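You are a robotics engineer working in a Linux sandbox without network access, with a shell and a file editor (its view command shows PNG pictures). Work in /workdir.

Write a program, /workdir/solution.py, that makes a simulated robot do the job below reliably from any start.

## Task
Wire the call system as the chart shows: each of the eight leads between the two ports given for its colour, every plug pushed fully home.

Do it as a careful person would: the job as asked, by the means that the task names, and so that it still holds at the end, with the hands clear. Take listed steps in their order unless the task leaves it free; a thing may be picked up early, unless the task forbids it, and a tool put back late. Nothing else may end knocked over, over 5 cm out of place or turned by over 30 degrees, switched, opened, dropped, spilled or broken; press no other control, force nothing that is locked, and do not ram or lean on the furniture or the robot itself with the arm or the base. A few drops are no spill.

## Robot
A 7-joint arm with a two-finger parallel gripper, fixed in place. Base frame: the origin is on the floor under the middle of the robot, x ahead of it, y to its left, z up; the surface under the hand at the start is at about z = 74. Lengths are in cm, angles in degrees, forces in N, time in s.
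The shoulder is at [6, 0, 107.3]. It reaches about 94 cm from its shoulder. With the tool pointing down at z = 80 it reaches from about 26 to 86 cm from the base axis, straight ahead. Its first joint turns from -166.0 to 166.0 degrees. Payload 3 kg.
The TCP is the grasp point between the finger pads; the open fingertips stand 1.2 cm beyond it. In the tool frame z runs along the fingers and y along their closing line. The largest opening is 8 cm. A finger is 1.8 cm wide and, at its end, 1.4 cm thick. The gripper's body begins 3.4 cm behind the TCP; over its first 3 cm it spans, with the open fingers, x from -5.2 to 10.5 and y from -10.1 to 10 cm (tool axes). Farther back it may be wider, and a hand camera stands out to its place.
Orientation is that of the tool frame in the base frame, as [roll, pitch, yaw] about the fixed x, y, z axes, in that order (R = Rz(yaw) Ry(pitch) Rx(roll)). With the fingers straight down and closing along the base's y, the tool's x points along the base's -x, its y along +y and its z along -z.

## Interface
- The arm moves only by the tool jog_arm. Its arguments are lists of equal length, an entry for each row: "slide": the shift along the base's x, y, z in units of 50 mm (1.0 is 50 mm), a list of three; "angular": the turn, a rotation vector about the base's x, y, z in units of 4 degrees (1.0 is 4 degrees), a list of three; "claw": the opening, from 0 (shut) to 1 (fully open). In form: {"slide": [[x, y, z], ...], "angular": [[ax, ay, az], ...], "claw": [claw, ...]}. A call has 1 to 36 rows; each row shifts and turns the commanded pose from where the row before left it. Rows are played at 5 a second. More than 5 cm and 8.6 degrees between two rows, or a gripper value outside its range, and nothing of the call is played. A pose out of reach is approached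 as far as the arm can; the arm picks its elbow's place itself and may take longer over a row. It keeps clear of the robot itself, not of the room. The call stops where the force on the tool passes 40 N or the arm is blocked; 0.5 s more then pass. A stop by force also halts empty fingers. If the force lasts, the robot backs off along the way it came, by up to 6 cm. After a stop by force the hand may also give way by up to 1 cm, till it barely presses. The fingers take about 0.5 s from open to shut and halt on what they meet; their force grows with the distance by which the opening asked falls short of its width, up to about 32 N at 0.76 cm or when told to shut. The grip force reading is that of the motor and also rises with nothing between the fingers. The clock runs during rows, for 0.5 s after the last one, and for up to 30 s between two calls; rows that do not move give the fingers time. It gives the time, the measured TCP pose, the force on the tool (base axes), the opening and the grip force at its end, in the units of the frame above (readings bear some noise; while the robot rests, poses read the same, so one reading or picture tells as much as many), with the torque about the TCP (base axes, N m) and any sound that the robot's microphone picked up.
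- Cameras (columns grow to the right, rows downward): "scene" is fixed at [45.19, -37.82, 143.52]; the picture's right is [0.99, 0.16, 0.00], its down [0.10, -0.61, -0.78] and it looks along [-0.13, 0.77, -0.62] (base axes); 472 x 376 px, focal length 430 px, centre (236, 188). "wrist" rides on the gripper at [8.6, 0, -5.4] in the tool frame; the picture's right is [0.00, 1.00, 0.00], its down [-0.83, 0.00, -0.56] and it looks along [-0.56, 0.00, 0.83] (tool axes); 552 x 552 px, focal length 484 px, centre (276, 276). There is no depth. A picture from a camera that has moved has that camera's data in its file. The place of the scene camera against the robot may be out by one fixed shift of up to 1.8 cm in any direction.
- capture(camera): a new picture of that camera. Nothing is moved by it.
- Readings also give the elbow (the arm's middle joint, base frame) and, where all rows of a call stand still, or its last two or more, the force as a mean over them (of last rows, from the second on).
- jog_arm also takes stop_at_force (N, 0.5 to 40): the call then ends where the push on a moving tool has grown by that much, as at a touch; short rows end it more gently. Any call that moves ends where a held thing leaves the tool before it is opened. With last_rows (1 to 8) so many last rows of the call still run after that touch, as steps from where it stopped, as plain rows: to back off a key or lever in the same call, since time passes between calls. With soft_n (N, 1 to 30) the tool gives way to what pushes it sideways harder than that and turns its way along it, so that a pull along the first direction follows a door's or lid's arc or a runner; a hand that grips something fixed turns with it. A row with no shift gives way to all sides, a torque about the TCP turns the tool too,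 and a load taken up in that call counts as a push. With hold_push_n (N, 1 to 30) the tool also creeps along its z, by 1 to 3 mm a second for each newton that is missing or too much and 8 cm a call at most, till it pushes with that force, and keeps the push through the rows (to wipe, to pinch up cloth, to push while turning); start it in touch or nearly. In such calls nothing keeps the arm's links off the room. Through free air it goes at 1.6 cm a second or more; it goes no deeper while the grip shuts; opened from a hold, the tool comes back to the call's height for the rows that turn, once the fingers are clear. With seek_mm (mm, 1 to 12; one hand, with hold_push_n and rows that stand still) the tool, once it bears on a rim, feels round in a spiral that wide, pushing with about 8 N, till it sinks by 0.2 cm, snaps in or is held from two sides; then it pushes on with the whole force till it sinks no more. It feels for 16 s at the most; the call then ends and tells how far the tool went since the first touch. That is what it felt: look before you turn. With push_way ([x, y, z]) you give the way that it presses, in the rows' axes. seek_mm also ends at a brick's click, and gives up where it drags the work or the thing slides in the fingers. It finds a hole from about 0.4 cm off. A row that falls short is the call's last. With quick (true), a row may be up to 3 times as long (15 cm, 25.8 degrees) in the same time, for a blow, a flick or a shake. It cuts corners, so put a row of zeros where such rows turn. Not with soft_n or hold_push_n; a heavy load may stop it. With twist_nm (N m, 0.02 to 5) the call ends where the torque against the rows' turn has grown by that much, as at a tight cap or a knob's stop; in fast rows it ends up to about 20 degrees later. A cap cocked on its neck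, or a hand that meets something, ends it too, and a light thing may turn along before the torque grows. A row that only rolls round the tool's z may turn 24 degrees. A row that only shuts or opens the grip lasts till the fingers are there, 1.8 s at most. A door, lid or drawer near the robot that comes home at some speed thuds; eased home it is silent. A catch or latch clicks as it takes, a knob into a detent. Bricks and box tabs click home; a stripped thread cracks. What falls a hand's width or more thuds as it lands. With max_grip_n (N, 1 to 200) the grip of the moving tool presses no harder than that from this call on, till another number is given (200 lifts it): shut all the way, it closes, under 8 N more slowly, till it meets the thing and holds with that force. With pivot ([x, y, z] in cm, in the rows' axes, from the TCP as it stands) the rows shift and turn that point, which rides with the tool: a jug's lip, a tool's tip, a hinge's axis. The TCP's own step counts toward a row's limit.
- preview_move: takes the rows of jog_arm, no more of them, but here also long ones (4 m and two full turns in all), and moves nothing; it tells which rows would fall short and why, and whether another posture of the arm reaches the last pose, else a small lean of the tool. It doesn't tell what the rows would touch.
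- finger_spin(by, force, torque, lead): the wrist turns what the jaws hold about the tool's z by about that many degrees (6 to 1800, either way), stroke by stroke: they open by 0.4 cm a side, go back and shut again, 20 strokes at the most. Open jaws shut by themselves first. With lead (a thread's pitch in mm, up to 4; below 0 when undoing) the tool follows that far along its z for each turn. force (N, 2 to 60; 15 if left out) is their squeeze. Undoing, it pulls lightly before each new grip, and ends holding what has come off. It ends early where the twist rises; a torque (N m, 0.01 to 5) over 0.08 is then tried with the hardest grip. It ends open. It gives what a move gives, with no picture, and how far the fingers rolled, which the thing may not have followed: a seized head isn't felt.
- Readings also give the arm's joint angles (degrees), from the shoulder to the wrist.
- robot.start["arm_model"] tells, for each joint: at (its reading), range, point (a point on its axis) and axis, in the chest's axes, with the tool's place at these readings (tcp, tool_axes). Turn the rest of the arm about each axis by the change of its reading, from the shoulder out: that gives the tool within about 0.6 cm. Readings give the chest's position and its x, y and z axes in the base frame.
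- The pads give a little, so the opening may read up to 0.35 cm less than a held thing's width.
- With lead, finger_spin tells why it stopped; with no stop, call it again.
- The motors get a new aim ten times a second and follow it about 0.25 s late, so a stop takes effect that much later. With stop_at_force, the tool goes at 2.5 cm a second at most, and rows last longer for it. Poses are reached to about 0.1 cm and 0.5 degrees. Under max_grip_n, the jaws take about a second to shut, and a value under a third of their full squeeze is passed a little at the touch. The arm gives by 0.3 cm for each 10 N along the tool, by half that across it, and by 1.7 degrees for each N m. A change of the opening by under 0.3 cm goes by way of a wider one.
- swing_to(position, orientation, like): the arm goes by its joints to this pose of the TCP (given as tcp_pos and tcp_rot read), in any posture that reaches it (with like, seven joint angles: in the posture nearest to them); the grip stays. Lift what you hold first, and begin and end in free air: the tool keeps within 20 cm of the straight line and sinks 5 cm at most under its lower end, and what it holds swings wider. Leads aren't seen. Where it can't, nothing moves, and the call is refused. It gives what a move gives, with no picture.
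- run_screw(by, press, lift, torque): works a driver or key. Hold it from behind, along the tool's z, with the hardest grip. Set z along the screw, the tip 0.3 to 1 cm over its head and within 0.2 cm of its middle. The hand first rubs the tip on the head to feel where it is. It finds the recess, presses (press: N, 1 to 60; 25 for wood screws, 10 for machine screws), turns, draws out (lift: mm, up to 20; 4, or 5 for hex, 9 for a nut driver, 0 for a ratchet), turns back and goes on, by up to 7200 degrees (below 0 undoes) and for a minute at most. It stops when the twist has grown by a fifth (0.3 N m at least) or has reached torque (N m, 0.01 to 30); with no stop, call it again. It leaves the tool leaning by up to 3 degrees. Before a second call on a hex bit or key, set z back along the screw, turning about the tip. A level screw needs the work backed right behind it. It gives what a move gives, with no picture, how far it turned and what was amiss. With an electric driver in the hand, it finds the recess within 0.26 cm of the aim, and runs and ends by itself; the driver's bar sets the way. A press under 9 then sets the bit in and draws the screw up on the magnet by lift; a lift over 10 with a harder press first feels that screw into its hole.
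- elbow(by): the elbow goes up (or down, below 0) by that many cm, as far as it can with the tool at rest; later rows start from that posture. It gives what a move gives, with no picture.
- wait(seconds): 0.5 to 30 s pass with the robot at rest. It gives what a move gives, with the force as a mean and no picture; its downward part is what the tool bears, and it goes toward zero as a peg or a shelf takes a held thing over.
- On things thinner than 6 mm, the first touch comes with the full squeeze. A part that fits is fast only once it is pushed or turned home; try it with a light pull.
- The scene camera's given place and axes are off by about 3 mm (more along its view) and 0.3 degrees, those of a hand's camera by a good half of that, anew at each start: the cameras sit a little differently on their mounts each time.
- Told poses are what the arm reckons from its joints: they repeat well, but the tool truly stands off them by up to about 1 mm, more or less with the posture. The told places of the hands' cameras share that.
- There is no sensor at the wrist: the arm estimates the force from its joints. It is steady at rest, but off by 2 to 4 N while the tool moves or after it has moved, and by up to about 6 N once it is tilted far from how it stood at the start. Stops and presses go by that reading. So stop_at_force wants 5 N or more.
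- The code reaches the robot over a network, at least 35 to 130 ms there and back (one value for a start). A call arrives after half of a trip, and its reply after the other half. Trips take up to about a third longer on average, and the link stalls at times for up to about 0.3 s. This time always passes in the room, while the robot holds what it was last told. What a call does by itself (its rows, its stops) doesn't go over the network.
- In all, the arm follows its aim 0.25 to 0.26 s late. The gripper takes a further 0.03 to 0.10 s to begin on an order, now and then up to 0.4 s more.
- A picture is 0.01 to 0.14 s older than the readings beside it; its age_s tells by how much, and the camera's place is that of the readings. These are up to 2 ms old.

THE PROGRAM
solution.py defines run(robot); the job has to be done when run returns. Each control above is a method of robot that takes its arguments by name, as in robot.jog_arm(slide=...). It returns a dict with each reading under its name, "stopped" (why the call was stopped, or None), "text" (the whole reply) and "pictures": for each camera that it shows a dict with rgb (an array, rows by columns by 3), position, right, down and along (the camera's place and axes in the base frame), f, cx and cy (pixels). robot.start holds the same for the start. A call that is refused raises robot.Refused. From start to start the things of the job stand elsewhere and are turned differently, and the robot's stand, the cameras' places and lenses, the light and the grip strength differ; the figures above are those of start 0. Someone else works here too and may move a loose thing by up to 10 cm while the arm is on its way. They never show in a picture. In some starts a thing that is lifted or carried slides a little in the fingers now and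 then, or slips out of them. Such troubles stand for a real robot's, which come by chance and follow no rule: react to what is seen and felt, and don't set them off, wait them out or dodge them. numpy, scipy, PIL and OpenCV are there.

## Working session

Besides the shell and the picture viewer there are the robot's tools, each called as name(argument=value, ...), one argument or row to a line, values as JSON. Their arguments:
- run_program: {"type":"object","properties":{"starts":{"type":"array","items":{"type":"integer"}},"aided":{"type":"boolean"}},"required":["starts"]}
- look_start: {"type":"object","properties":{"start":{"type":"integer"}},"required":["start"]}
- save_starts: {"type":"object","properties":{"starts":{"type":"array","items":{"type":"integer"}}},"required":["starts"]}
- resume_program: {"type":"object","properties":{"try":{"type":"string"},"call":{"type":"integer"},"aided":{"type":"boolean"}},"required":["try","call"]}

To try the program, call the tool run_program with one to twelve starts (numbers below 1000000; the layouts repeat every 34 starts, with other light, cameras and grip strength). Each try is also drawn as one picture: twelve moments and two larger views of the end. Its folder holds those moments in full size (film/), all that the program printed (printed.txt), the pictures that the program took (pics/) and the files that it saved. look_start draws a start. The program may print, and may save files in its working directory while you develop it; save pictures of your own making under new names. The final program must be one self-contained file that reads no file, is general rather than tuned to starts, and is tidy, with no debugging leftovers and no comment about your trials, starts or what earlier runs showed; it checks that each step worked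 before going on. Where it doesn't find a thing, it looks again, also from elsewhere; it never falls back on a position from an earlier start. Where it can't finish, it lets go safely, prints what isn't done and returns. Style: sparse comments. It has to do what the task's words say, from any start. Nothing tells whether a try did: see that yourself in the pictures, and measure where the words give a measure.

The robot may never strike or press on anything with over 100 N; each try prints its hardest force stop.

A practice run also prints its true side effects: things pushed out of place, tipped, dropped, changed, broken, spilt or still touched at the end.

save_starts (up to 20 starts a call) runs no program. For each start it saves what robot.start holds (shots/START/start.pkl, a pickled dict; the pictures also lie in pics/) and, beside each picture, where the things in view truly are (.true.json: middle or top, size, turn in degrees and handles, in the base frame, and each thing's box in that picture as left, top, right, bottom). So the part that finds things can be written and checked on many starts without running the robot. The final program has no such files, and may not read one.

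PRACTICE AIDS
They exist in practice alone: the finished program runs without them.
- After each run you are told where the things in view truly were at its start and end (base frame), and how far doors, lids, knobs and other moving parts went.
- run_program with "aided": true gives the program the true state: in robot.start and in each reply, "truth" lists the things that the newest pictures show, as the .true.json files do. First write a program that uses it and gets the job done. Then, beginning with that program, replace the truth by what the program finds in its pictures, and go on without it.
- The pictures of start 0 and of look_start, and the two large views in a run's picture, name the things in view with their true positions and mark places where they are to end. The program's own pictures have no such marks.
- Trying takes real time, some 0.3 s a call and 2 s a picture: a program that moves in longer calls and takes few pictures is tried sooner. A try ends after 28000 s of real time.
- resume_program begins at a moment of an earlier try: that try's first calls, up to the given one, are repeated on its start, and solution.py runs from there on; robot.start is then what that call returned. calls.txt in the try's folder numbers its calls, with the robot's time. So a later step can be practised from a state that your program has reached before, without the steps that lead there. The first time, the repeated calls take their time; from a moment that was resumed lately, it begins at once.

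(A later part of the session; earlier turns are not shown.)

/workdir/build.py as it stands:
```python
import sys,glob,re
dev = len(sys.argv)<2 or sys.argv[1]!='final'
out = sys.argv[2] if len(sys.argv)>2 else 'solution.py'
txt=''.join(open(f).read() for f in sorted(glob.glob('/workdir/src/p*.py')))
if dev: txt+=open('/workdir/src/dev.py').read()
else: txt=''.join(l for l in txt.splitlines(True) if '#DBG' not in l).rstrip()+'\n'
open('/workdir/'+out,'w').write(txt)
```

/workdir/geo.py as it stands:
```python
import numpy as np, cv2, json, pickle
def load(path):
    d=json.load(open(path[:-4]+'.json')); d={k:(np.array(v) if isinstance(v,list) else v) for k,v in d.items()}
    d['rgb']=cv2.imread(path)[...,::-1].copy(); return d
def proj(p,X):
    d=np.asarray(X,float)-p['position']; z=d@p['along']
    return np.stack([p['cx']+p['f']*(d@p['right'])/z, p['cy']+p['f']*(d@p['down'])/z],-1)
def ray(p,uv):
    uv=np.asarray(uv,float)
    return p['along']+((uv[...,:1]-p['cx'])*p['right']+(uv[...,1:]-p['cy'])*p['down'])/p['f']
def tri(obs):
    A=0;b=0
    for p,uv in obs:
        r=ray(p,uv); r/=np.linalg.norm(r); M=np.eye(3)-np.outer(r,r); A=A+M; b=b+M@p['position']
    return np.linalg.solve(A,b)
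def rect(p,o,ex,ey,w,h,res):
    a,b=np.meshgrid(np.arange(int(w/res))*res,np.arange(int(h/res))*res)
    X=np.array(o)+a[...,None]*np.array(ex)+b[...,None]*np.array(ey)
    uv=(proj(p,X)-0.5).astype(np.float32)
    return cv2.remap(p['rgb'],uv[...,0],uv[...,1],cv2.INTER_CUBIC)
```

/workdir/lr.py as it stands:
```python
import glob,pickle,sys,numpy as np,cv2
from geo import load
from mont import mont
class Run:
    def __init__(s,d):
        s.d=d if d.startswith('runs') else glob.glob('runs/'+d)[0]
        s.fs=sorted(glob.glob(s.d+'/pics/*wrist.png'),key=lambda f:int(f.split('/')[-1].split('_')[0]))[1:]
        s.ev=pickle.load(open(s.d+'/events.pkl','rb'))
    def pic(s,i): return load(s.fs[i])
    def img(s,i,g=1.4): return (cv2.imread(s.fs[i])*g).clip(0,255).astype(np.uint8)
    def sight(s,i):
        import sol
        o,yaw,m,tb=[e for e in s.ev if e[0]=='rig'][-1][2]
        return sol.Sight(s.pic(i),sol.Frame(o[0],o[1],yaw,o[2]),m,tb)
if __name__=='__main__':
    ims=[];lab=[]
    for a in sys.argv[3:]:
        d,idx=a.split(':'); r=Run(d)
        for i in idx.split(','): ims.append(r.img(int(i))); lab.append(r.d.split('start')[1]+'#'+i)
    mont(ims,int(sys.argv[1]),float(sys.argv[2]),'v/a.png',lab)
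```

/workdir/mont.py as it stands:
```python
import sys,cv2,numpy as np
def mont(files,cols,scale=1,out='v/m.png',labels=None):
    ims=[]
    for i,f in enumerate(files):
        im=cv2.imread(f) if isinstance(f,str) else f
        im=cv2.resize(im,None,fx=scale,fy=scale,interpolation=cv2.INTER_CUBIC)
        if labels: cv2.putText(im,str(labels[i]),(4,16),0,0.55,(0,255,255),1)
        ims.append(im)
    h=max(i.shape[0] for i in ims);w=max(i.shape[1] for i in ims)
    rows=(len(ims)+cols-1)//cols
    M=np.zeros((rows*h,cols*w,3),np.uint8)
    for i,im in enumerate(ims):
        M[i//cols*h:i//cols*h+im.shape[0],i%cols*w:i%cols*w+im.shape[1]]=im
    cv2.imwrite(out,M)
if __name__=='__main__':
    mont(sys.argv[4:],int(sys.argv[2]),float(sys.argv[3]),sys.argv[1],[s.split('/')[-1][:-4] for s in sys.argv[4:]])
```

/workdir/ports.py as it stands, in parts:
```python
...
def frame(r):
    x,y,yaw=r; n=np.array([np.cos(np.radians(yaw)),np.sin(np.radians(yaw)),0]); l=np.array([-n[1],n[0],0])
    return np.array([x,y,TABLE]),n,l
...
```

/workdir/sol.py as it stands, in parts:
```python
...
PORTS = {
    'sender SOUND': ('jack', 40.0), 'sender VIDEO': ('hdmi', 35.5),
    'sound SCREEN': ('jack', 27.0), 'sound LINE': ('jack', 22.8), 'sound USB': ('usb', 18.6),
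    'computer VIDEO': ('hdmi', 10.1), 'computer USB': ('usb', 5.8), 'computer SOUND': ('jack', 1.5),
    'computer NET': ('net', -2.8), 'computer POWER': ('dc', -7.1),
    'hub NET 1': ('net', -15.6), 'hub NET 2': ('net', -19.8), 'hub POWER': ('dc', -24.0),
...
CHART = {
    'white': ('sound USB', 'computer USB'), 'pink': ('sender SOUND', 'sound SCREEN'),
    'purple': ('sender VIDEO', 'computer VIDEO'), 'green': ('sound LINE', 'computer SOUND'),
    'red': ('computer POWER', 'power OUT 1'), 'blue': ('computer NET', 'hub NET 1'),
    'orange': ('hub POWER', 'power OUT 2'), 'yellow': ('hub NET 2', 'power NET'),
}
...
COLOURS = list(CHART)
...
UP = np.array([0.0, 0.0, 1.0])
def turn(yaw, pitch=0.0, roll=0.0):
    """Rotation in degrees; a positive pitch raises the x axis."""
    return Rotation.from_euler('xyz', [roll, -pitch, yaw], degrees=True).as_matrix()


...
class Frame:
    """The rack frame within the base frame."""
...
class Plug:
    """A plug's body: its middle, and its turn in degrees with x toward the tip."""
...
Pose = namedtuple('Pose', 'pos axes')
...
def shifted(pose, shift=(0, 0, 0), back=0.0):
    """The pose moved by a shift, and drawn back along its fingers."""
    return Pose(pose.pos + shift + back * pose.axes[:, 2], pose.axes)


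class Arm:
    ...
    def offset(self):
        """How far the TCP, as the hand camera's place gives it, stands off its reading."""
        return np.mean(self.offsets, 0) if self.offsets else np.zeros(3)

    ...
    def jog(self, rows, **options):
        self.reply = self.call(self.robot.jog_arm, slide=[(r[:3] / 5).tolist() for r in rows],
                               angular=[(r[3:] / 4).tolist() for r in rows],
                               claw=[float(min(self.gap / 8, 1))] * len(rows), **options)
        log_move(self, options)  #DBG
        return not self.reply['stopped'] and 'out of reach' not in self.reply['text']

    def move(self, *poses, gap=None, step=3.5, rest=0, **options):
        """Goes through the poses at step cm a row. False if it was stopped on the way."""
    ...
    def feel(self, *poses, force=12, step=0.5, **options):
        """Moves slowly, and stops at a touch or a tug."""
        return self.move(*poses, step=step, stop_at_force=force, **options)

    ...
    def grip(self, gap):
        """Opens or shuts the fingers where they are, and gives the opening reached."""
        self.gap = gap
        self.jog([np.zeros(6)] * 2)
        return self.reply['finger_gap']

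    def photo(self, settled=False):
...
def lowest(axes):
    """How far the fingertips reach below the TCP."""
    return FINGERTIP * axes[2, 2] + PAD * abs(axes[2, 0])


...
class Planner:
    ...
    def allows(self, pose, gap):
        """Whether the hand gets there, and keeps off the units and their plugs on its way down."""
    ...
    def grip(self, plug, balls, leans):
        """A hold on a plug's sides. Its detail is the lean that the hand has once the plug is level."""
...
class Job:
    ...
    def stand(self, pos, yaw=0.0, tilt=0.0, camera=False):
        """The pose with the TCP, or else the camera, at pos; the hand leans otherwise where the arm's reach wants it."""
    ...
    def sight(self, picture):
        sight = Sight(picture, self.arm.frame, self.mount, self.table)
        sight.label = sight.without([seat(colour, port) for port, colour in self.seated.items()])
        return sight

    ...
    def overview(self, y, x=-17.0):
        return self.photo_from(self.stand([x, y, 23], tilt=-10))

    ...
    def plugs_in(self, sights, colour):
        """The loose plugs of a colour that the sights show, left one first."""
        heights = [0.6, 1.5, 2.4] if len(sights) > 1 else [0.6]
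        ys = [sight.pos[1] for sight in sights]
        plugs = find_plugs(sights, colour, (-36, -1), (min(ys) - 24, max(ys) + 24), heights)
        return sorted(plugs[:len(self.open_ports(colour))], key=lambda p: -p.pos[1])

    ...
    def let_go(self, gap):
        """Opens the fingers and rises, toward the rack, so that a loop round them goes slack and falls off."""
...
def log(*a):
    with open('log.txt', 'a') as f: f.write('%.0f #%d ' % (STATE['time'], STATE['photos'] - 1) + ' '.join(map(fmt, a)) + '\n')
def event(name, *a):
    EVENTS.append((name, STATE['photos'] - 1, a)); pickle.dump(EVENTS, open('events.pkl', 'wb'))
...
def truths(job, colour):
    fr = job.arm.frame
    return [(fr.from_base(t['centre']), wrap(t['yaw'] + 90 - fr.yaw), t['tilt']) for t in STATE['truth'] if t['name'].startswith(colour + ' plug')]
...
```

```bash
cd /workdir; python3 sl.py 018_start7 018_start1 018_start5 | cut -c1-130 | head -120
```

```text
== runs/018_start7/log.txt ['1491', '#229']
    40 #13 order (yellow orange red blue purple green white pink)
  ok: yellow yellow orange*
    208 #32 find orange 1
    215 #35 inspect orange [-4.1 -24.8 0.5 18.4 1.4 0.4] 0.6 
    215 #35 grip 8.27 al -1.57 sk 0 ln 20 [-0.70 -1.21]
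    221 #38 pinch 0.13 [-8.46 -26.28 1.26] [14.42 0.00] gap 1.64 head/behind (14.42 4.60) entry
    231 #38 take 0.32 [0.04 0.06 0.07] (-1.00 -0.60 0.20)
    232 #38 spot [-9.0 -31.0 1.5] 0.5
  ok: orange red red
    398 #55 find blue 1
    404 #58 inspect blue [-11.6 -14.9 0.5 -8.5 0.0 -3.3] 0.7 
    404 #58 grip 1.60 al -1.24 sk -22 ln 6 [2.42 1.40]
    410 #61 inspect blue [-11.1 -10.5 0.6 -7.7 2.1 -2.8] 0.7 
    410 #61 grip 1.30 al -0.07 sk 12 ln 6 [1.40 -2.42]
    418 #64 pinch 0.27 [-19.12 -13.84 1.26] [-8.57 -0.00] gap 1.50 head/behind (-8.57 7.60) entry
    425 #64   !move [-19.0 -13.8 1.2] None (-0.1 -1.7 -0.9) the force on the tool passed its limit at 40 N (the readings are from 
    427 #64 take 0.32 [0.03 -0.04 0.00] (-0.20 -1.40 -0.90)
    428 #64 spot [-18.0 -5.0 1.5] 1.3
  ok: blue*
    505 #74 find blue 1
    511 #77 inspect blue [-11.3 -10.3 0.5 -27.8 0.6 0.8] 0.7 
    511 #77 grip 1.54 al -0.07 sk 22 ln 6 [1.40 -2.42]
    518 #80 pinch 0.87 [-15.87 -4.86 1.26] [-87.83 -0.00] gap 1.64 head/behind (-87.83 7.60) entry [-0.70 0.00]
    530 #80   !move [-15.7 -4.7 1.6] None (-0.6 -0.8 2.6) FORCE
    530 #80 take -1 [0.16 0.07 0.36] (-0.60 -0.80 2.60)
    546 #82 find blue 1
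    552 #85 inspect blue [-10.9 -11.9 0.4 -61.8 -1.5 4.6] 0.9 
    552 #85 grip 1.55 al -0.08 sk 0 ln 6 [0.61 -0.35]
    558 #88 pinch 3.15 [-12.55 -8.78 1.60] [-67.82 18.00] gap 1.17 head/behind (-67.82 3.60) entry [0.35 0.61]
    566 #91 pinch 0.92 [-14.18 3.04 1.26] [-87.81 -0.00] gap 1.60 head/behind (-87.81 15.60) entry [2.10 0.00]
    581 #91 take 0.32 [0.03 -0.01 0.00] (-0.20 -0.10 -0.90)
    602 #93 find blue 1
    608 #96 inspect blue [-10.8 -11.3 0.4 -74.3 -2.7 4.7] 0.8 
    608 #96 grip 3.37 al -0.08 sk 0 ln 6 [0.70 -1.21]
    614 #99 pinch 3.60 [-11.98 -6.44 1.60] [95.63 18.00] gap 1.17 head/behind (-84.37 5.10) entry [-1.82 1.05]
    622 #102 pinch 0.59 [-13.44 2.40 1.26] [-74.37 -0.00] gap 1.50 head/behind (-74.37 14.10) entry
    634 #102 take 0.32 [0.08 -0.01 -0.02] (0.60 0.40 -1.00)
    656 #104 find blue 1
    662 #107 inspect blue [-10.5 -10.3 0.4 -82.1 -0.6 4.1] 0.6 
    662 #107 grip 2.95 al -1.64 sk 0 ln 20 [0.00 2.10]
    668 #110 pinch 3.98 [-11.15 -5.40 1.42] [-104.10 9.00] gap 2.37 head/behind (-84.10 5.10) entry
    676 #113 pinch 0.53 [-12.64 2.39 1.26] [-68.12 -0.00] gap 1.57 head/behind (-68.12 13.10) entry
    689 #113 take 0.32 [0.02 0.13 0.00] (1.10 -0.50 -0.70)
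    690 #113 spot [-8.0 5.0 1.5] 1.1
  ok: purple purple
    807 #125 find green 1
    813 #128 inspect green [-14.0 -0.1 0.8 87.2 -3.7 -3.3] 0.8 
    813 #128 grip 12.71 al -1.64 sk 0 ln 20 [0.00 3.50]
    820 #131 inspect green [-12.8 -0.5 0.7 85.7 -7.1 -1.0] 0.9 
    820 #131 grip 14.39 al -1.57 sk 32 ln 20 [0.70 1.21]
    828 #134 pinch 0.87 [-15.02 -9.16 1.29] [79.22 0.00] gap 1.10 head/behind (79.22 9.10) entry
    835 #137 pinch 0.98 [-12.89 -9.11 1.28] [93.78 0.00] gap 1.10 head/behind (93.78 8.60) entry [-0.61 0.35]
    849 #137 take 0.28 [0.12 0.01 0.23] (1.20 -1.50 5.30)
    850 #137 spot [-16.0 -6.0 1.5] 3.4
    872 #139 find green 1
    878 #142 inspect green [-15.0 -3.7 0.5 4.8 1.3 10.7] 0.7 
    878 #142 grip 1.61 al -0.06 sk 0 ln 6 [-1.05 -1.82]
    886 #145 inspect green [-9.9 -3.4 0.8 89.8 -7.1 4.8] 0.7 
    886 #145 grip 1.40 al -0.77 sk -32 ln 20 [-1.82 -1.05]
    894 #148 pinch 0.28 [-22.53 -4.85 1.26] [12.84 0.00] gap 1.50 head/behind (12.84 7.60) entry
    903 #148 take 0.28 [-0.02 0.01 0.06] (0.30 -0.60 -0.80)
    904 #148 spot [-18.0 -8.0 1.5] 1.7
  ok: green
    976 #157 find green 3
    983 #160 inspect green [-9.6 -3.3 0.7 95.6 -6.1 5.2] 0.5 
    983 #160 grip none
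    990 #163 pinch 0.61 [-9.46 -12.37 2.19] [41.65 0.00] gap 2.83 head/behind (81.65 9.10) entry
    1001 #163 take 0.32 [-0.01 0.01 -0.09] (-0.30 -0.30 -0.50)
    1002 #163 spot [-11.0 -14.0 1.5] 3.1
    1026 #165   !move [-18.5 -16.8 21.8] None (1.5 13.0 -12.4) the force on the tool passed its limit at 53 N (the readings are fr
    1027 #165 SWING (22.4 -18.2 5.5 147.9 2.4 50.3 -18.9)
    1034 #167 find green 3
    1041 #170 not seen close
  ok: white
    1105 #178 seat computer SOUND [2.02 0.00 0.00] 0.00
    1116 #183 not seen close
    1116 #183 UNSEATED computer SOUND
  ok: white pink
    1231 #194 find pink 1
    1237 #197 inspect pink [-2.6 20.7 0.5 -11.9 0.3 -4.2] 0.8 
    1237 #197 grip none
    1243 #200 pinch 0.07 [-6.63 21.56 1.26] [-13.93 -0.00] gap 1.57 head/behind (-13.93 4.10) entry
    1253 #200 take 0.32 [0.05 -0.00 -0.01] (-0.60 0.30 -0.10)
    1254 #200 spot [-8.0 28.0 1.5] 0.6
  ok: pink blue* green green*
== runs/018_start1/log.txt ['1052', '#159']
    39 #13 order (blue yellow orange red pink green white purple)
  ok: blue blue yellow yellow orange* orange red* red* pink pink green
    584 #75 find green 3
    591 #78 inspect green [-6.3 5.3 0.6 -87.8 2.1 7.5] 0.4 
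    591 #78 grip none
    597 #81 pinch 0.92 [-6.67 10.95 1.60] [-30.82 18.00] gap 3.16 head/behind (-85.82 5.60) entry
  ok: white* white*
    714 #96 find purple 2
    721 #99 inspect purple [-2.7 14.9 0.8 -29.6 2.3 55.0] 0.5 
    721 #99 grip none
    728 #102 inspect purple [-6.4 14.9 1.0 -174.8 13.3 1.5] 0.7 
    728 #102 grip none
    735 #105 pinch 1.39 [-10.58 19.15 1.85] [-51.60 18.00] gap 2.25 head/behind (-31.60 9.10) entry [-1.40 2.42]
    742 #108 pinch 0.78 [-10.23 19.01 1.53] [-47.60 -0.00] gap 2.25 head/behind (-27.60 8.60) entry [-0.70 1.21]
    748 #111 pinch inf [1.00 1.00 1.00 1.00 1.00 1.00 1.00 0.18 0.00 0.00 0.00 0.00 0.00 0.00 0.00 0.00 0.00 0.00]
    755 #114 pinch inf [1.00 1.00 1.00 1.00 1.00 1.00 1.00 0.01 0.00 0.00 0.00 0.00 0.00 0.00 0.00 0.00 0.00 0.00 0.00 0.00 0.00 0
    765 #114 take 0.29 [0.09 0.01 0.12] (1.00 1.60 2.70)
    766 #114 spot [-19.0 20.0 1.5] 2.0
    771 #114   !move [-17.0 19.4 2.4] None (3.6 -2.3 -1.9) FORCE
  ok: purple
    829 #121 find purple 1
    835 #124 inspect purple [-5.6 18.1 0.6 -1.6 -1.2 0.3] 0.8 
    835 #124 grip 1.34 al -1.23 sk -12 ln 20 [0.00 2.80]
    842 #127 pinch 0.64 [-13.68 17.74 1.26] [16.38 0.00] gap 1.60 head/behind (16.38 8.10) entry [-0.70 1.21]
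    852 #127 take 0.29 [0.01 0.09 0.05] (-1.10 1.40 -0.60)
    853 #127 spot [-13.0 26.0 1.5] 2.3
  ok: purple
    923 #134 find green 1
    929 #137 inspect green [-3.1 17.5 0.5 -39.5 0.6 1.5] 0.6 
    929 #137 grip none
    935 #140 pinch 0.18 [-8.09 21.12 1.26] [-31.53 -0.00] gap 1.50 head/behind (-31.53 6.10) entry
    944 #140   !move [-8.1 21.1 1.2] None (-0.2 0.2 1.7) the force on the tool passed its limit at 40 N (the readings are from aft
    944 #140 take 0.29 [-0.06 0.05 0.02] (-0.20 0.20 1.70)
```

```bash
cd /workdir; python3 lr.py 3 0.8 018_start12:122,125,128,129,130,133
```

```text
(no output)
```

View /workdir/v/a.png

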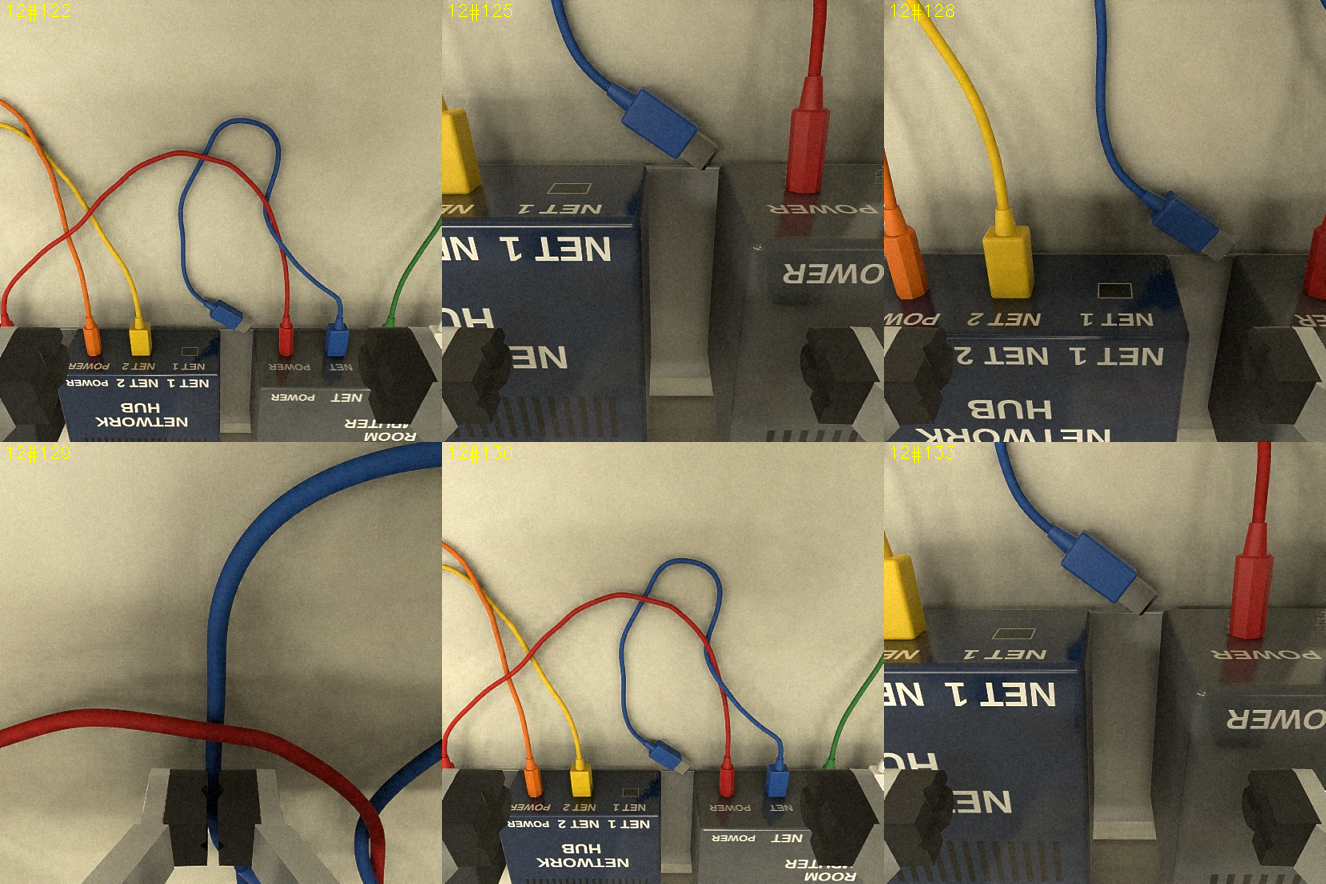

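```bash
cd /workdir; cat > st1.py <<'EOF'
import glob,re,sys,numpy as np
from sol import PORTS,CHART
num=r'-?\d+\.\d+'
rows=[]
for f in sorted(sum([glob.glob('runs/%s_*/log.txt'%b) for b in sys.argv[1:]],[])):
    L=open(f).read().splitlines()
    first={};cur=None;done=set()
    for l in L:
        m=re.match(r'\d+ #\d+ find (\w+) \d+ (.*)',l)
        if m:
            c=m.group(1); ps=[list(map(float,x.split())) for x in re.findall(r'\[([^\]]+)\]',m.group(2))]; cur=(c,ps); insp=[]
            continue
        m=re.match(r'\d+ #\d+ inspect (\w+) \[([^\]]+)\]',l)
        if m and cur:
            c=m.group(1); p=list(map(float,m.group(2).split())); insp.append(p)
            if c in first and c not in done:
                done.add(c); rows.append((f.split('/')[1],c,)+first[c]+(p,))
        m=re.match(r'\d+ #\d+ SEATED (.*) \d+$',l)
        if m and cur and cur[0] not in first and len(cur[1])==2:
            port=m.group(1); i=CHART[cur[0]].index(port)
            first[cur[0]]=(cur[1][i],cur[1][1-i],PORTS[port][1],PORTS[CHART[cur[0]][1-i]][1])
out=[]
for r,c,a,b,py,qy,p in rows:
    s=np.sign(py-qy)
    out.append(((py-a[1])*s,r,c,a[0],b[0],(a[1]-b[1])*s,abs(py-qy),p[0],(py-p[1])*s,(p[3]*s+180)%360-180))
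print('away  run colour  x1 x2 sep span | twin x, dist from seated, yaw(+ toward seated)')
for o in sorted(out): print('%5.1f %-12s %-7s %5.1f %5.1f %4.1f %4.1f | %5.1f %5.1f %5.0f'%o, '***' if o[7]>-4.5 else '')
EOF
python3 st1.py 016 018
```

```text
away  run colour  x1 x2 sep span | twin x, dist from seated, yaw(+ toward seated)
-25.1 018_start5   white    -7.2  -6.7  4.4 12.8 |  -7.9 -18.4    52 
-21.8 018_start27  white   -14.1 -13.8  4.3 12.8 | -13.9 -15.5    67 
-21.7 018_start12  white   -11.4 -12.8  4.2 12.8 | -14.8 -19.2    83 
-21.6 016_start23  white   -14.9 -15.2  4.4 12.8 | -16.7 -17.3    81 
-17.6 018_start7   white   -17.8 -17.0  4.1 12.8 | -19.2 -14.9    94 
-17.5 016_start11  white    -9.6  -8.6  4.3 12.8 |  -4.8 -12.2    54 
-16.2 016_start8   white   -18.3 -18.0  4.4 12.8 | -20.8 -13.8   104 
 -8.3 018_start7   green   -17.8  -9.8  3.3 21.3 |  -9.7  -4.9   -96 
 -7.7 016_start23  red     -14.4 -13.4  4.3 24.4 |  -7.0  -5.8    65 
 -7.1 016_start11  red     -13.6 -12.3  2.7 24.4 |  -8.3  -3.9    54 
 -5.3 018_start27  red     -13.6 -14.0  2.9 24.4 | -10.6   3.8   -17 
 -4.0 018_start7   orange  -18.9 -15.5  3.6 11.7 |  -4.1   0.9    18 ***
 -4.0 016_start7   orange  -18.9 -15.5  3.6 11.7 |  -4.7   1.1    20 
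 -3.4 018_start5   orange  -13.4 -13.8  4.4 11.7 | -11.1   6.8   -46 
 -2.4 018_start27  blue     -5.1  -5.0  4.4 12.8 |  -4.8   2.2     8 
 -2.1 018_start14  orange  -18.1 -15.3  3.5 11.7 | -11.4   7.0   -35 
 -0.8 018_start27  yellow   -6.7  -7.8  4.4 20.1 |  -7.6   3.8    -6 
 -0.7 018_start14  blue     -9.7 -10.9  4.2 12.8 |  -7.5   7.0   -26 
 -0.7 018_start5   pink    -11.2  -9.2  3.5 13.0 |  -5.7   3.7   -55 
 -0.6 016_start2   orange   -6.1  -7.0  4.3 11.7 |  -4.8   4.7     1 
 -0.6 016_start2   yellow   -8.5  -9.1  4.4 20.1 |  -8.7   4.1    -2 
 -0.5 016_start8   green   -11.6 -13.2  4.6 21.3 | -11.8   7.3   -46 
 -0.5 016_start2   blue    -12.2 -12.2  4.4 12.8 |  -8.2   8.0   -33 
  0.2 018_start14  yellow  -11.8 -13.9  3.9 20.1 | -10.2   8.8   -39 
  0.5 016_start11  blue    -14.5 -15.7  4.2 12.8 | -13.0   8.8   -43 
  0.5 018_start27  orange   -9.7  -7.9  3.5 11.7 |  -2.2   1.3     8 ***
  0.6 016_start8   red      -5.7  -6.6  4.4 24.4 |  -6.5   5.0   -26 
  0.8 018_start1   blue    -12.1 -11.2  4.3 12.8 | -10.8   5.2     3 
  0.8 016_start1   blue    -12.2 -11.2  4.3 12.8 | -10.7   5.2     1 
  0.9 016_start8   yellow   -7.9  -6.5  4.2 20.1 |  -6.4   5.0    12 
  1.1 016_start11  green    -6.8  -8.1  4.2 21.3 |  -5.9   6.7   -18 
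  1.2 016_start23  blue     -5.5  -4.9  4.0 12.8 |  -4.9   5.2     7 
  1.2 018_start14  pink     -8.1  -6.2  3.9 13.0 |  -5.8   5.2    21 
  1.5 018_start12  yellow   -9.2  -7.8  4.2 20.1 |  -7.3   5.7     5 
  1.7 016_start23  pink     -6.0  -4.6  4.1 13.0 |  -4.2   6.0     9 ***
  2.2 018_start5   green   -10.7 -14.3  2.3 21.3 | -14.3   5.5   -68 
  2.4 018_start27  green    -8.2  -7.0  4.2 21.3 |  -5.9   7.1    -8 
  2.7 016_start8   purple  -11.2 -11.0  4.4 25.4 |  -9.6   8.4   -34 
  2.7 018_start5   purple   -8.6  -6.2  3.7 25.4 |  -6.1   6.2     9 
  3.0 016_start23  purple  -10.4 -10.5  4.4 25.4 | -10.4   7.5    -2 
  3.0 016_start2   green   -15.7 -15.6  3.4 21.3 | -12.5   9.5   -32 
  3.2 016_start23  green    -7.1  -9.3  3.7 21.3 |  -6.9   8.4   -36 
  3.2 016_start7   blue    -19.2 -12.0  2.9 12.8 | -10.7   8.1   -46 
  3.4 018_start12  green   -10.7 -11.2  4.4 21.3 |  -9.8   9.2   -33 
  3.8 016_start11  purple   -7.3 -13.1  8.2 25.4 |  -9.0  15.4   -35 
  3.9 018_start7   purple   -7.4  -7.4  4.4 25.4 |  -7.2   8.4   -10 
  3.9 016_start7   purple   -7.4  -7.4  4.4 25.4 |  -7.2   8.4    -8 
  4.0 018_start14  green    -9.0  -8.9  4.4 21.3 |  -7.7   9.0   -22 
  4.2 018_start5   yellow   -6.7  -5.2  4.1 20.1 |  -5.0   8.2     1 
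  4.3 018_start1   purple   -9.1  -6.4  3.1 25.4 |  -5.6   8.0     2 
  4.5 018_start12  purple  -11.0 -12.2  4.3 25.4 | -11.5   9.6   -42 
  4.8 018_start14  purple   -9.7  -9.2  4.4 25.4 |  -8.4   9.5   -19 
  5.5 016_start23  yellow  -14.9 -16.4  4.2 20.1 | -15.5  10.7   -62 
  5.6 016_start1   yellow  -20.0 -22.2  3.8 20.1 | -21.3  11.1   -84 
  5.6 018_start1   yellow  -20.0 -22.2  3.8 20.1 | -21.2  11.2   -84 
  5.9 016_start1   green   -10.3  -8.0  1.8 21.3 |  -6.0   4.2    87 
  6.0 018_start1   green   -10.5  -8.0  1.7 21.3 |  -6.4   3.9    88 
  6.2 018_start27  purple  -12.3  -7.8  1.7 25.4 |  -2.9   2.3    76 ***
  6.3 016_start7   yellow  -17.5 -16.0  4.0 20.1 | -14.4  11.3   -56 
  6.3 018_start7   yellow  -17.5 -15.9  4.0 20.1 | -14.0  11.3   -55 
  6.5 018_start7   blue    -17.1 -11.4  1.0 12.8 | -11.3   7.5   -28 
  6.8 016_start1   purple   -9.4  -5.2  4.8 25.4 |  -5.7  11.5    -7 
  8.0 016_start8   blue    -14.7 -15.6  4.2 12.8 | -15.5  12.3   -23 
  8.3 018_start1   orange   -6.9  -4.5  3.7 11.7 |  -3.9  11.9    -8 ***
  8.3 016_start1   orange   -6.9  -4.5  3.7 11.7 |  -3.9  11.9    -8 ***
 10.1 018_start27  pink    -15.4 -12.8  2.7 13.0 |  -1.9   9.2    14 ***
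 10.1 018_start12  blue     -9.8  -7.1  3.5 12.8 |  -2.0  14.5    51 ***
 10.9 016_start8   pink     -4.5  -4.6  4.3 13.0 |  -2.6  15.5     7 ***
 11.2 018_start5   blue     -4.5  -4.9  4.4 12.8 |  -4.8  15.4   -20 
 11.6 016_start8   orange   -7.6  -7.3  4.4 11.7 |  -6.7  16.0   -32 
 12.1 018_start12  orange  -16.3 -17.3  4.3 11.7 | -16.7  16.1   -71 
 12.4 016_start2   pink    -13.3  -9.7  2.7 13.0 |  -6.0   7.0     4 
 12.6 018_start7   pink     -7.6  -8.6  4.3 13.0 |  -2.6  19.3   -12 ***
 12.8 016_start23  orange  -20.2 -19.9  4.3 11.7 | -19.2  16.6   -77 
 13.3 018_start12  pink     -6.3  -5.2  4.2 13.0 |  -4.9  17.1   -30 
 13.5 016_start11  pink    -18.4 -18.1  4.4 13.0 | -17.4  17.4   -66 
 13.9 018_start1   pink    -13.1 -10.8  2.8 13.0 |  -5.9  18.6    13 
 13.9 016_start1   pink    -13.2 -10.9  2.8 13.0 |  -6.7  18.0    21 
 14.6 016_start11  orange   -4.9  -5.8  4.3 11.7 |  -5.7  18.6   -36 
 18.2 016_start11  yellow   -6.1  -5.5  4.4 20.1 |  -5.5  21.4   -40 
 21.6 016_start2   purple   -6.0  -4.7  4.3 25.4 |  -2.3  25.9   -44 ***
 24.3 018_start12  red     -13.1 -11.0  3.8 24.4 | -10.8  25.6   -60 
 24.9 018_start14  red      -9.3  -7.8  4.1 24.4 |  -8.5  26.4   -52 
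 26.3 016_start7   red      -8.5  -7.5  4.5 24.4 |  -5.8  30.0   -41 
 26.3 018_start7   red      -8.5  -7.5  4.5 24.4 |  -6.0  30.0   -41 
 26.3 018_start5   red     -11.0 -11.2  3.9 24.4 |  -6.8  32.9   -55 
 26.6 016_start1   red     -10.2 -10.0  4.4 24.4 |  -7.6  29.7   -62 
 26.6 018_start1   red     -10.2 -10.0  4.4 24.4 |  -7.4  30.2   -63 
 27.1 016_start1   white    -7.0  -5.2  4.0 12.8 |  -6.7  21.4   -44 
 27.2 018_start1   white    -7.1  -5.1  3.9 12.8 |  -6.6  23.7   -45 
 27.2 016_start2   white   -17.5 -19.6  4.0 12.8 | -18.8  28.3   -83 
 27.4 016_start2   red     -14.6 -12.9  3.6 24.4 | -14.9  27.9   -69 
```

```bash
cd /workdir; grep -n calibrated runs/018_start12/log.txt runs/018_start27/log.txt; awk '{ if ($0 ~ / 99[0-9]\.[0-9]/ || $0 ~ / 100[0-9]\.[0-9]/) print }' runs/018_start12/calls.txt | cut -c1-120 | head -24; grep -E '^(98[0-9]|99[0-9]|100[0-9]) ' runs/018_start12/log.txt | cut -c1-200; head -3 runs/018_start12/calls.txt | cut -c1-200
```

```text
runs/018_start12/log.txt:2:40 #13 calibrated [44.93 45.73 73.95] 44.98 [0.19 0.02 -0.10 -0.05 -0.00 0.09] 0.50 True [0.01 0.14 -0.00]
runs/018_start27/log.txt:2:38 #13 calibrated [48.58 49.30 74.04] 45.01 [-0.22 -0.02 -0.07 -0.20 0.04 0.11] 0.87 True [0.04 0.16 0.01]
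466 990.1 s jog_arm
467 990.2 s capture
468 991.8 s jog_arm
469 991.9 s capture
470 994.0 s jog_arm
471 994.1 s capture
472 995.9 s jog_arm
473 996.0 s capture
474 997.6 s jog_arm
475 997.7 s capture
476 1000.2 s jog_arm
477 1003.2 s jog_arm
478 1004.5 s jog_arm
479 1005.7 s jog_arm
480 1006.9 s jog_arm
481 1008.1 s jog_arm
986 #122 find blue 1 (([-1.63 -12.36 0.58 53.22] 0.83))
992 #125 inspect blue [-1.70 -12.39 0.59 55.08 2.34 -6.64] 0.85 
992 #125 grip none
998 #128 pinch 0.18 [-6.15 -16.15 1.26] [7.06 0.00] gap 1.64 head/behind (7.06 6.10) entry [0.00 0.00]
1007 #128 take 0.29 [0.03 -0.09 0.04] (0.80 -0.70 1.10)
1008 #128 spot [-8.00 -13.00 1.50] 1.10
1 3.9 s jog_arm
2 6.5 s jog_arm
3 6.7 s capture
```

```bash
cd /workdir; cat > mkexp.py <<'EOF'
# python3 mkexp.py RUN TIME [exp.py] : builds solution.py = dev build + restore() + experiment; prints the call to resume at
import sys,re,pickle,subprocess,numpy as np
run,t=sys.argv[1],float(sys.argv[2]); exp=sys.argv[3] if len(sys.argv)>3 else 'exp.py'
subprocess.run(['python3','build.py','dev','sol.py'])
from sol import CHART
ev=pickle.load(open('runs/%s/events.pkl'%run,'rb')); o,yaw,m,tb=[e for e in ev if e[0]=='rig'][-1][2]
seated={}; own={p:c for c in CHART for p in CHART[c]}
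for l in open('runs/%s/log.txt'%run):
    w=l.split()
    if not w[0].isdigit(): continue
    if 'calibrated' in l: off=list(map(float,re.findall(r'\[([^\]]+)\]',l)[-1].split()))
    if float(w[0])<=t:
        if ' SEATED ' in l: p=' '.join(w[3:-1]); seated[p]=own[p]
        if ' UNSEATED ' in l: seated.pop(' '.join(w[3:]),None)
call=[l.split() for l in open('runs/%s/calls.txt'%run) if float(l.split()[1])<=t][-1]
txt=open('sol.py').read()+f'''
def restore(robot):
    job = Job(robot); arm = job.arm
    arm.frame, job.mount, job.table = Frame({o[0]}, {o[1]}, {yaw}, {o[2]}), np.array({m.tolist()}), np.array({tb.tolist()})
    arm.offsets = [np.array({off})]; job.seated.update({seated!r}); job.last_seen = {{c: [] for c in COLOURS}}
    event('rig', arm.frame.origin, arm.frame.yaw, job.mount, job.table)
    log('calibrated', arm.offset())
    for i, p in enumerate(job.seated): log('SEATED', p, i + 1)
    return job
def _run(robot): experiment(restore(robot))
'''+open(exp).read()
open('solution.py','w').write(txt); print(call,len(seated))
EOF
cat > exp.py <<'EOF'
def experiment(job):
    arm = job.arm
    def show(tag):
        arm.photo(); log(tag, arm.pose().pos, arm.reply['finger_gap'], truths(job, 'blue'))
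    plug = Plug('blue', [-1.70, -12.39, 0.59, 55.08, 0, 0])
    # pinch right behind the boot, hand square to the rack
    at = plug.at(-3.3)
    axes = turn(10, 9)
    pose = Pose(np.r_[at[:2] - [0.3, 0], lowest(axes) + 0.1], axes)
    log('allows', job.planner.allows(pose, 3.0), pose.pos)
    above = shifted(pose, back=6)
    arm.move(job.stand(above.pos, 10, 9), above, gap=3.0, rest=2)
    arm.feel(pose, rest=1); show('down')
    arm.grip(0.08); show('shut')
    axes = turn(-30, 9)
    arm.feel(shifted(arm.pose(), [-1, 0, 0.3]), Pose(np.array([-11, -15, pose.pos[2] + 0.1]), axes), rest=1); show('towed')
    arm.gap = 4.0; arm.jog([np.zeros(6)])
    for i in range(6):
        show('open %d' % i); time.sleep(0.2)
    job.let_go(4.0)
    job.overview(-12); show('after')
EOF
python3 mkexp.py 018_start12 997.8
```

```text
['475', '997.7', 's', 'capture'] 15
```

resume_program(
  try="018_start12",
  call=475,
  aided=true,
)

```text
start 12: the program ran to its end; ended at 1025 s after 20 calls; force stops 1, the hardest at 40 N; side effects: none; picture: runs/019_start12/film.png
truly, at the start (base frame, cm): white lead middle [-1.2, 59.2, 74.3]; white plug middle [8.5, 66.2, 74.6], turned -65.0 degrees; white plug middle [10.4, 62.2, 74.6], turned -65.0 degrees; pink lead middle [17.6, 48.8, 74.3]; pink plug middle [21.8, 60.3, 74.6], turned -31.0 degrees; pink plug middle [25.6, 58.1, 74.6], turned -31.0 degrees; purple lead middle [19.0, 39.0, 74.3]; purple plug middle [22.9, 50.3, 74.6], turned -29.0 degrees; purple plug middle [26.7, 48.2, 74.6], turned -29.0 degrees; green lead middle [25.0, 33.6, 74.4]; green plug middle [30.5, 44.5, 74.6], turned -35.0 degrees; green plug middle [34.0, 41.8, 74.6], turned -44.0 degrees; red lead middle [28.7,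 30.5, 74.3]; red plug middle [39.5, 35.5, 74.6], turned -74.0 degrees; red plug middle [40.8, 31.3, 74.6], turned -76.0 degrees; blue lead middle [43.6, 19.5, 74.3]
truly, at the end (base frame, cm): white lead middle [28.6, 45.8, 76.4]; white plug middle [30.8, 57.8, 77.5], turned -45.0 degrees; white plug middle [39.8, 48.7, 77.7], turned -45.0 degrees; pink lead middle [12.5, 60.0, 75.6]; pink plug middle [15.8, 73.1, 77.5], turned -45.0 degrees; pink plug middle [25.0, 63.9, 77.5], turned -45.0 degrees; purple lead middle [20.9, 53.9, 75.7]; purple plug middle [18.8, 69.8, 77.4], turned -45.0 degrees; purple plug middle [36.8, 51.8, 77.5], turned -46.0 degrees; green lead middle [28.1, 45.6, 75.7]; green plug middle [28.0, 60.9, 77.5], turned -45.0 degrees; green plug middle [43.1, 45.9, 77.5], turned -45.0 degrees; red lead middle [49.4, 25.1, 75.9]; red plug middle [49.0, 39.6, 77.4], turned -42.0 degrees; red plug middle [66.0, 22.4, 77.5], turned -50.0 degrees; blue lead middle [43.1, 28.8, 75.0]
```

```bash
cd /workdir; grep -v SEATED runs/019_start12/log.txt | cut -c1-200; ls runs/019_start12/pics | head -30; python3 lr.py 5 0.55 019_start12:0,1,2,3,4,5,6,7,8,10
```

```text
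0 #-1 calibrated [0.01 0.14 0.00]
0 #-1 allows False [-3.89 -15.10 1.43]
1003 #0 down [-3.91 -15.11 1.44] 3.04 ()
1004 #1 shut [-3.95 -15.11 1.44] 0.29 ()
1008 #2 towed [-11.07 -15.00 1.44] 0.29 ()
1010 #3 open 0 [-11.07 -15.00 1.43] 4.00 ()
1010 #4 open 1 [-11.07 -15.00 1.43] 4.00 ()
1010 #5 open 2 [-11.07 -15.00 1.43] 4.00 ()
1010 #6 open 3 [-11.07 -15.00 1.43] 4.00 ()
1010 #7 open 4 [-11.07 -15.00 1.43] 4.00 ()
1010 #8 open 5 [-11.07 -15.00 1.43] 4.00 ()
1024 #10 after [-16.97 -11.99 22.80] 8.00 ()
529_wrist.json
529_wrist.png
532_wrist.json
532_wrist.png
534_wrist.json
534_wrist.png
536_wrist.json
536_wrist.png
538_wrist.json
538_wrist.png
539_wrist.json
539_wrist.png
540_wrist.json
540_wrist.png
541_wrist.json
541_wrist.png
542_wrist.json
542_wrist.png
543_wrist.json
543_wrist.png
548_wrist.json
548_wrist.png
549_wrist.json
549_wrist.png
```

View /workdir/v/a.png

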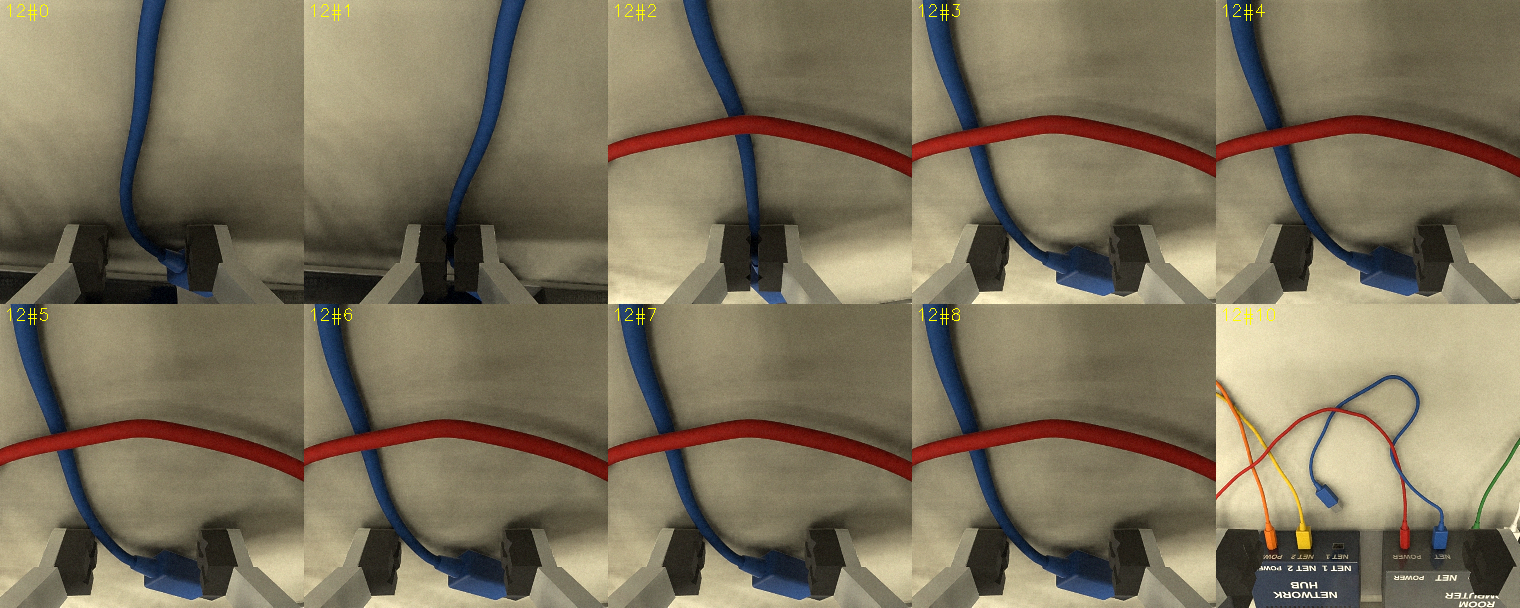

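```bash
cd /workdir; cat > exp.py <<'EOF'
def experiment(job):
    arm = job.arm
    def show(tag):
        arm.photo(); log(tag, arm.pose().pos, arm.reply['finger_gap'])
    pose = Pose(np.array([-6.15, -16.15, 1.26]), turn(7))
    above = shifted(pose, back=6)
    arm.move(job.stand(above.pos, 7, 0), above, gap=1.64, rest=2)
    arm.feel(pose, rest=1)
    arm.grip(0.08); show('shut')
    arm.feel(shifted(arm.pose(), [-0.8, 0, 0.8]))
    end = Pose(np.array([-14.1, -13, 1.5]), turn(0))
    arm.feel(shifted(end, [2, 0, 0.56]), shifted(end, 0.7 * UP), force=7, step=0.35)
    arm.feel(end); show('towed')
    arm.grip(1.5); show('open')
    for i in range(4):
        arm.feel(shifted(arm.pose(), 1.5 * UP), rest=1); show('up')
    arm.feel(shifted(arm.pose(), 8 * UP), rest=1); show('up')
    s = job.sight(job.overview(-12)); log([(p.pose, p.quality) for p in job.plugs_in([s], 'blue')])
    robot = job.robot; robot.wait(seconds=20)
    s = job.sight(job.overview(-12)); log([(p.pose, p.quality) for p in job.plugs_in([s], 'blue')])
EOF
python3 mkexp.py 018_start12 997.8
```

```text
['475', '997.7', 's', 'capture'] 15
```

resume_program(
  try="018_start12",
  call=475,
)

```text
start 12: the program ran to its end; ended at 1048 s after 25 calls; force stops 0; side effects: none; picture: runs/020_start12/film.png
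truly, at the start (base frame, cm): white lead middle [-1.2, 59.2, 74.3]; white plug middle [8.5, 66.2, 74.6], turned -65.0 degrees; white plug middle [10.4, 62.2, 74.6], turned -65.0 degrees; pink lead middle [17.6, 48.8, 74.3]; pink plug middle [21.8, 60.3, 74.6], turned -31.0 degrees; pink plug middle [25.6, 58.1, 74.6], turned -31.0 degrees; purple lead middle [19.0, 39.0, 74.3]; purple plug middle [22.9, 50.3, 74.6], turned -29.0 degrees; purple plug middle [26.7, 48.2, 74.6], turned -29.0 degrees; green lead middle [25.0, 33.6, 74.4]; green plug middle [30.5, 44.5, 74.6], turned -35.0 degrees; green plug middle [34.0, 41.8, 74.6], turned -44.0 degrees; red lead middle [28.7, 30.5, 74.3]; red plug middle [39.5, 35.5, 74.6], turned -74.0 degrees; red plug middle [40.8, 31.3, 74.6], turned -76.0 degrees; blue lead middle [43.6, 19.5, 74.3]
truly, at the end (base frame, cm): white lead middle [28.6, 45.8, 76.4]; white plug middle [30.8, 57.8, 77.5], turned -45.0 degrees; white plug middle [39.8, 48.7, 77.7], turned -45.0 degrees; pink lead middle [12.5, 60.0, 75.6]; pink plug middle [15.8, 73.1, 77.5], turned -45.0 degrees; pink plug middle [25.0, 63.9, 77.5], turned -45.0 degrees; purple lead middle [20.9, 53.9, 75.7]; purple plug middle [18.8, 69.8, 77.4], turned -45.0 degrees; purple plug middle [36.8, 51.8, 77.5], turned -46.0 degrees; green lead middle [28.1, 45.6, 75.7]; green plug middle [28.0, 60.9, 77.5], turned -45.0 degrees; green plug middle [43.1, 45.9, 77.5], turned -45.0 degrees; red lead middle [49.4, 25.1, 75.9]; red plug middle [49.0, 39.6, 77.4], turned -43.0 degrees; red plug middle [66.0, 22.4, 77.5], turned -49.0 degrees; blue lead middle [44.6, 29.6, 75.0]
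```

```bash
cd /workdir; grep -v SEATED runs/020_start12/log.txt | cut -c1-200; python3 lr.py 5 0.55 020_start12:0,1,2,3,4,5,6,7,8,9
```

```text
0 #-1 calibrated [0.01 0.14 0.00]
1004 #0 shut [-6.09 -16.14 1.33] 0.29
1012 #1 towed [-14.09 -12.95 1.57] 0.29
1013 #2 open [-14.09 -12.95 1.58] 1.50
1015 #3 up [-14.11 -12.97 3.14] 1.50
1016 #4 up [-14.07 -12.98 4.68] 1.50
1018 #5 up [-14.11 -12.96 6.23] 1.50
1020 #6 up [-14.11 -12.96 7.79] 1.50
1024 #7 up [-14.13 -12.94 15.83] 1.50
1026 #8 (([-1.66 -12.91 0.58 48.18 -1.78 -1.33] 0.79))
1048 #9 (([-1.69 -12.92 0.58 48.09 -2.08 -1.65] 0.78))
```

View /workdir/v/a.png

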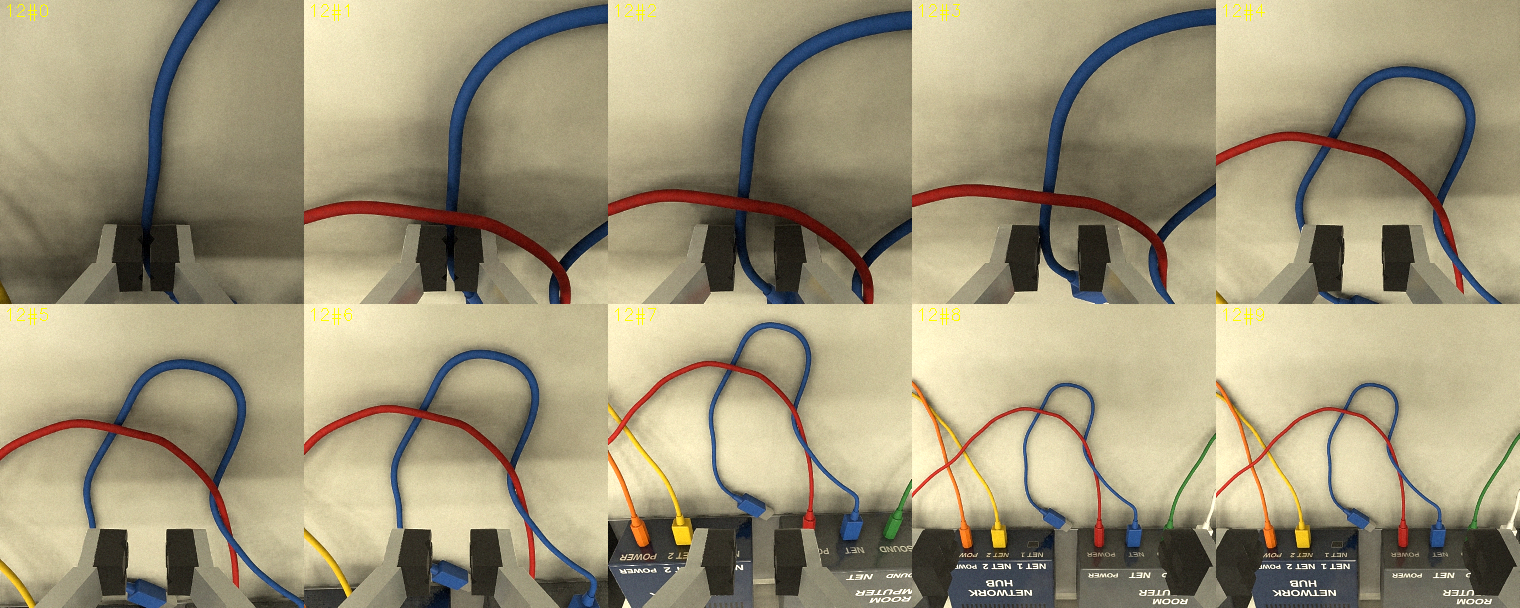

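```bash
cd /workdir; cat > exp.py <<'EOF'
def experiment(job):
    arm = job.arm
    def show(tag):
        arm.photo(); log(tag, arm.pose().pos, arm.reply['finger_gap'])
    pose = Pose(np.array([-6.15, -16.15, 1.26]), turn(7))
    above = shifted(pose, back=6)
    arm.move(job.stand(above.pos, 7, 0), above, gap=1.64, rest=2)
    arm.feel(pose, rest=1)
    arm.grip(0.08)
    arm.feel(shifted(arm.pose(), [-0.8, 0, 0.8]))
    end = Pose(np.array([-14.1, -13, 1.3]), turn(0))
    arm.feel(shifted(end, [2, 0, 0.76]), shifted(end, 0.7 * UP), force=7, step=0.35)
    arm.feel(end); show('towed')
    for g in (1.0, 2.5, 4, 5.5):
        arm.grip(g); show('open')
    for i in range(2):
        arm.feel(shifted(arm.pose(), 1.5 * UP), rest=1); show('up')
    arm.feel(shifted(arm.pose(), 10 * UP), rest=1); show('up')
    s = job.sight(job.overview(-12)); log([(p.pose, p.quality) for p in job.plugs_in([s], 'blue')])
    robot = job.robot; robot.wait(seconds=20)
    s = job.sight(job.overview(-12)); log([(p.pose, p.quality) for p in job.plugs_in([s], 'blue')])
EOF
python3 mkexp.py 018_start12 997.8
```

```text
['475', '997.7', 's', 'capture'] 15
```

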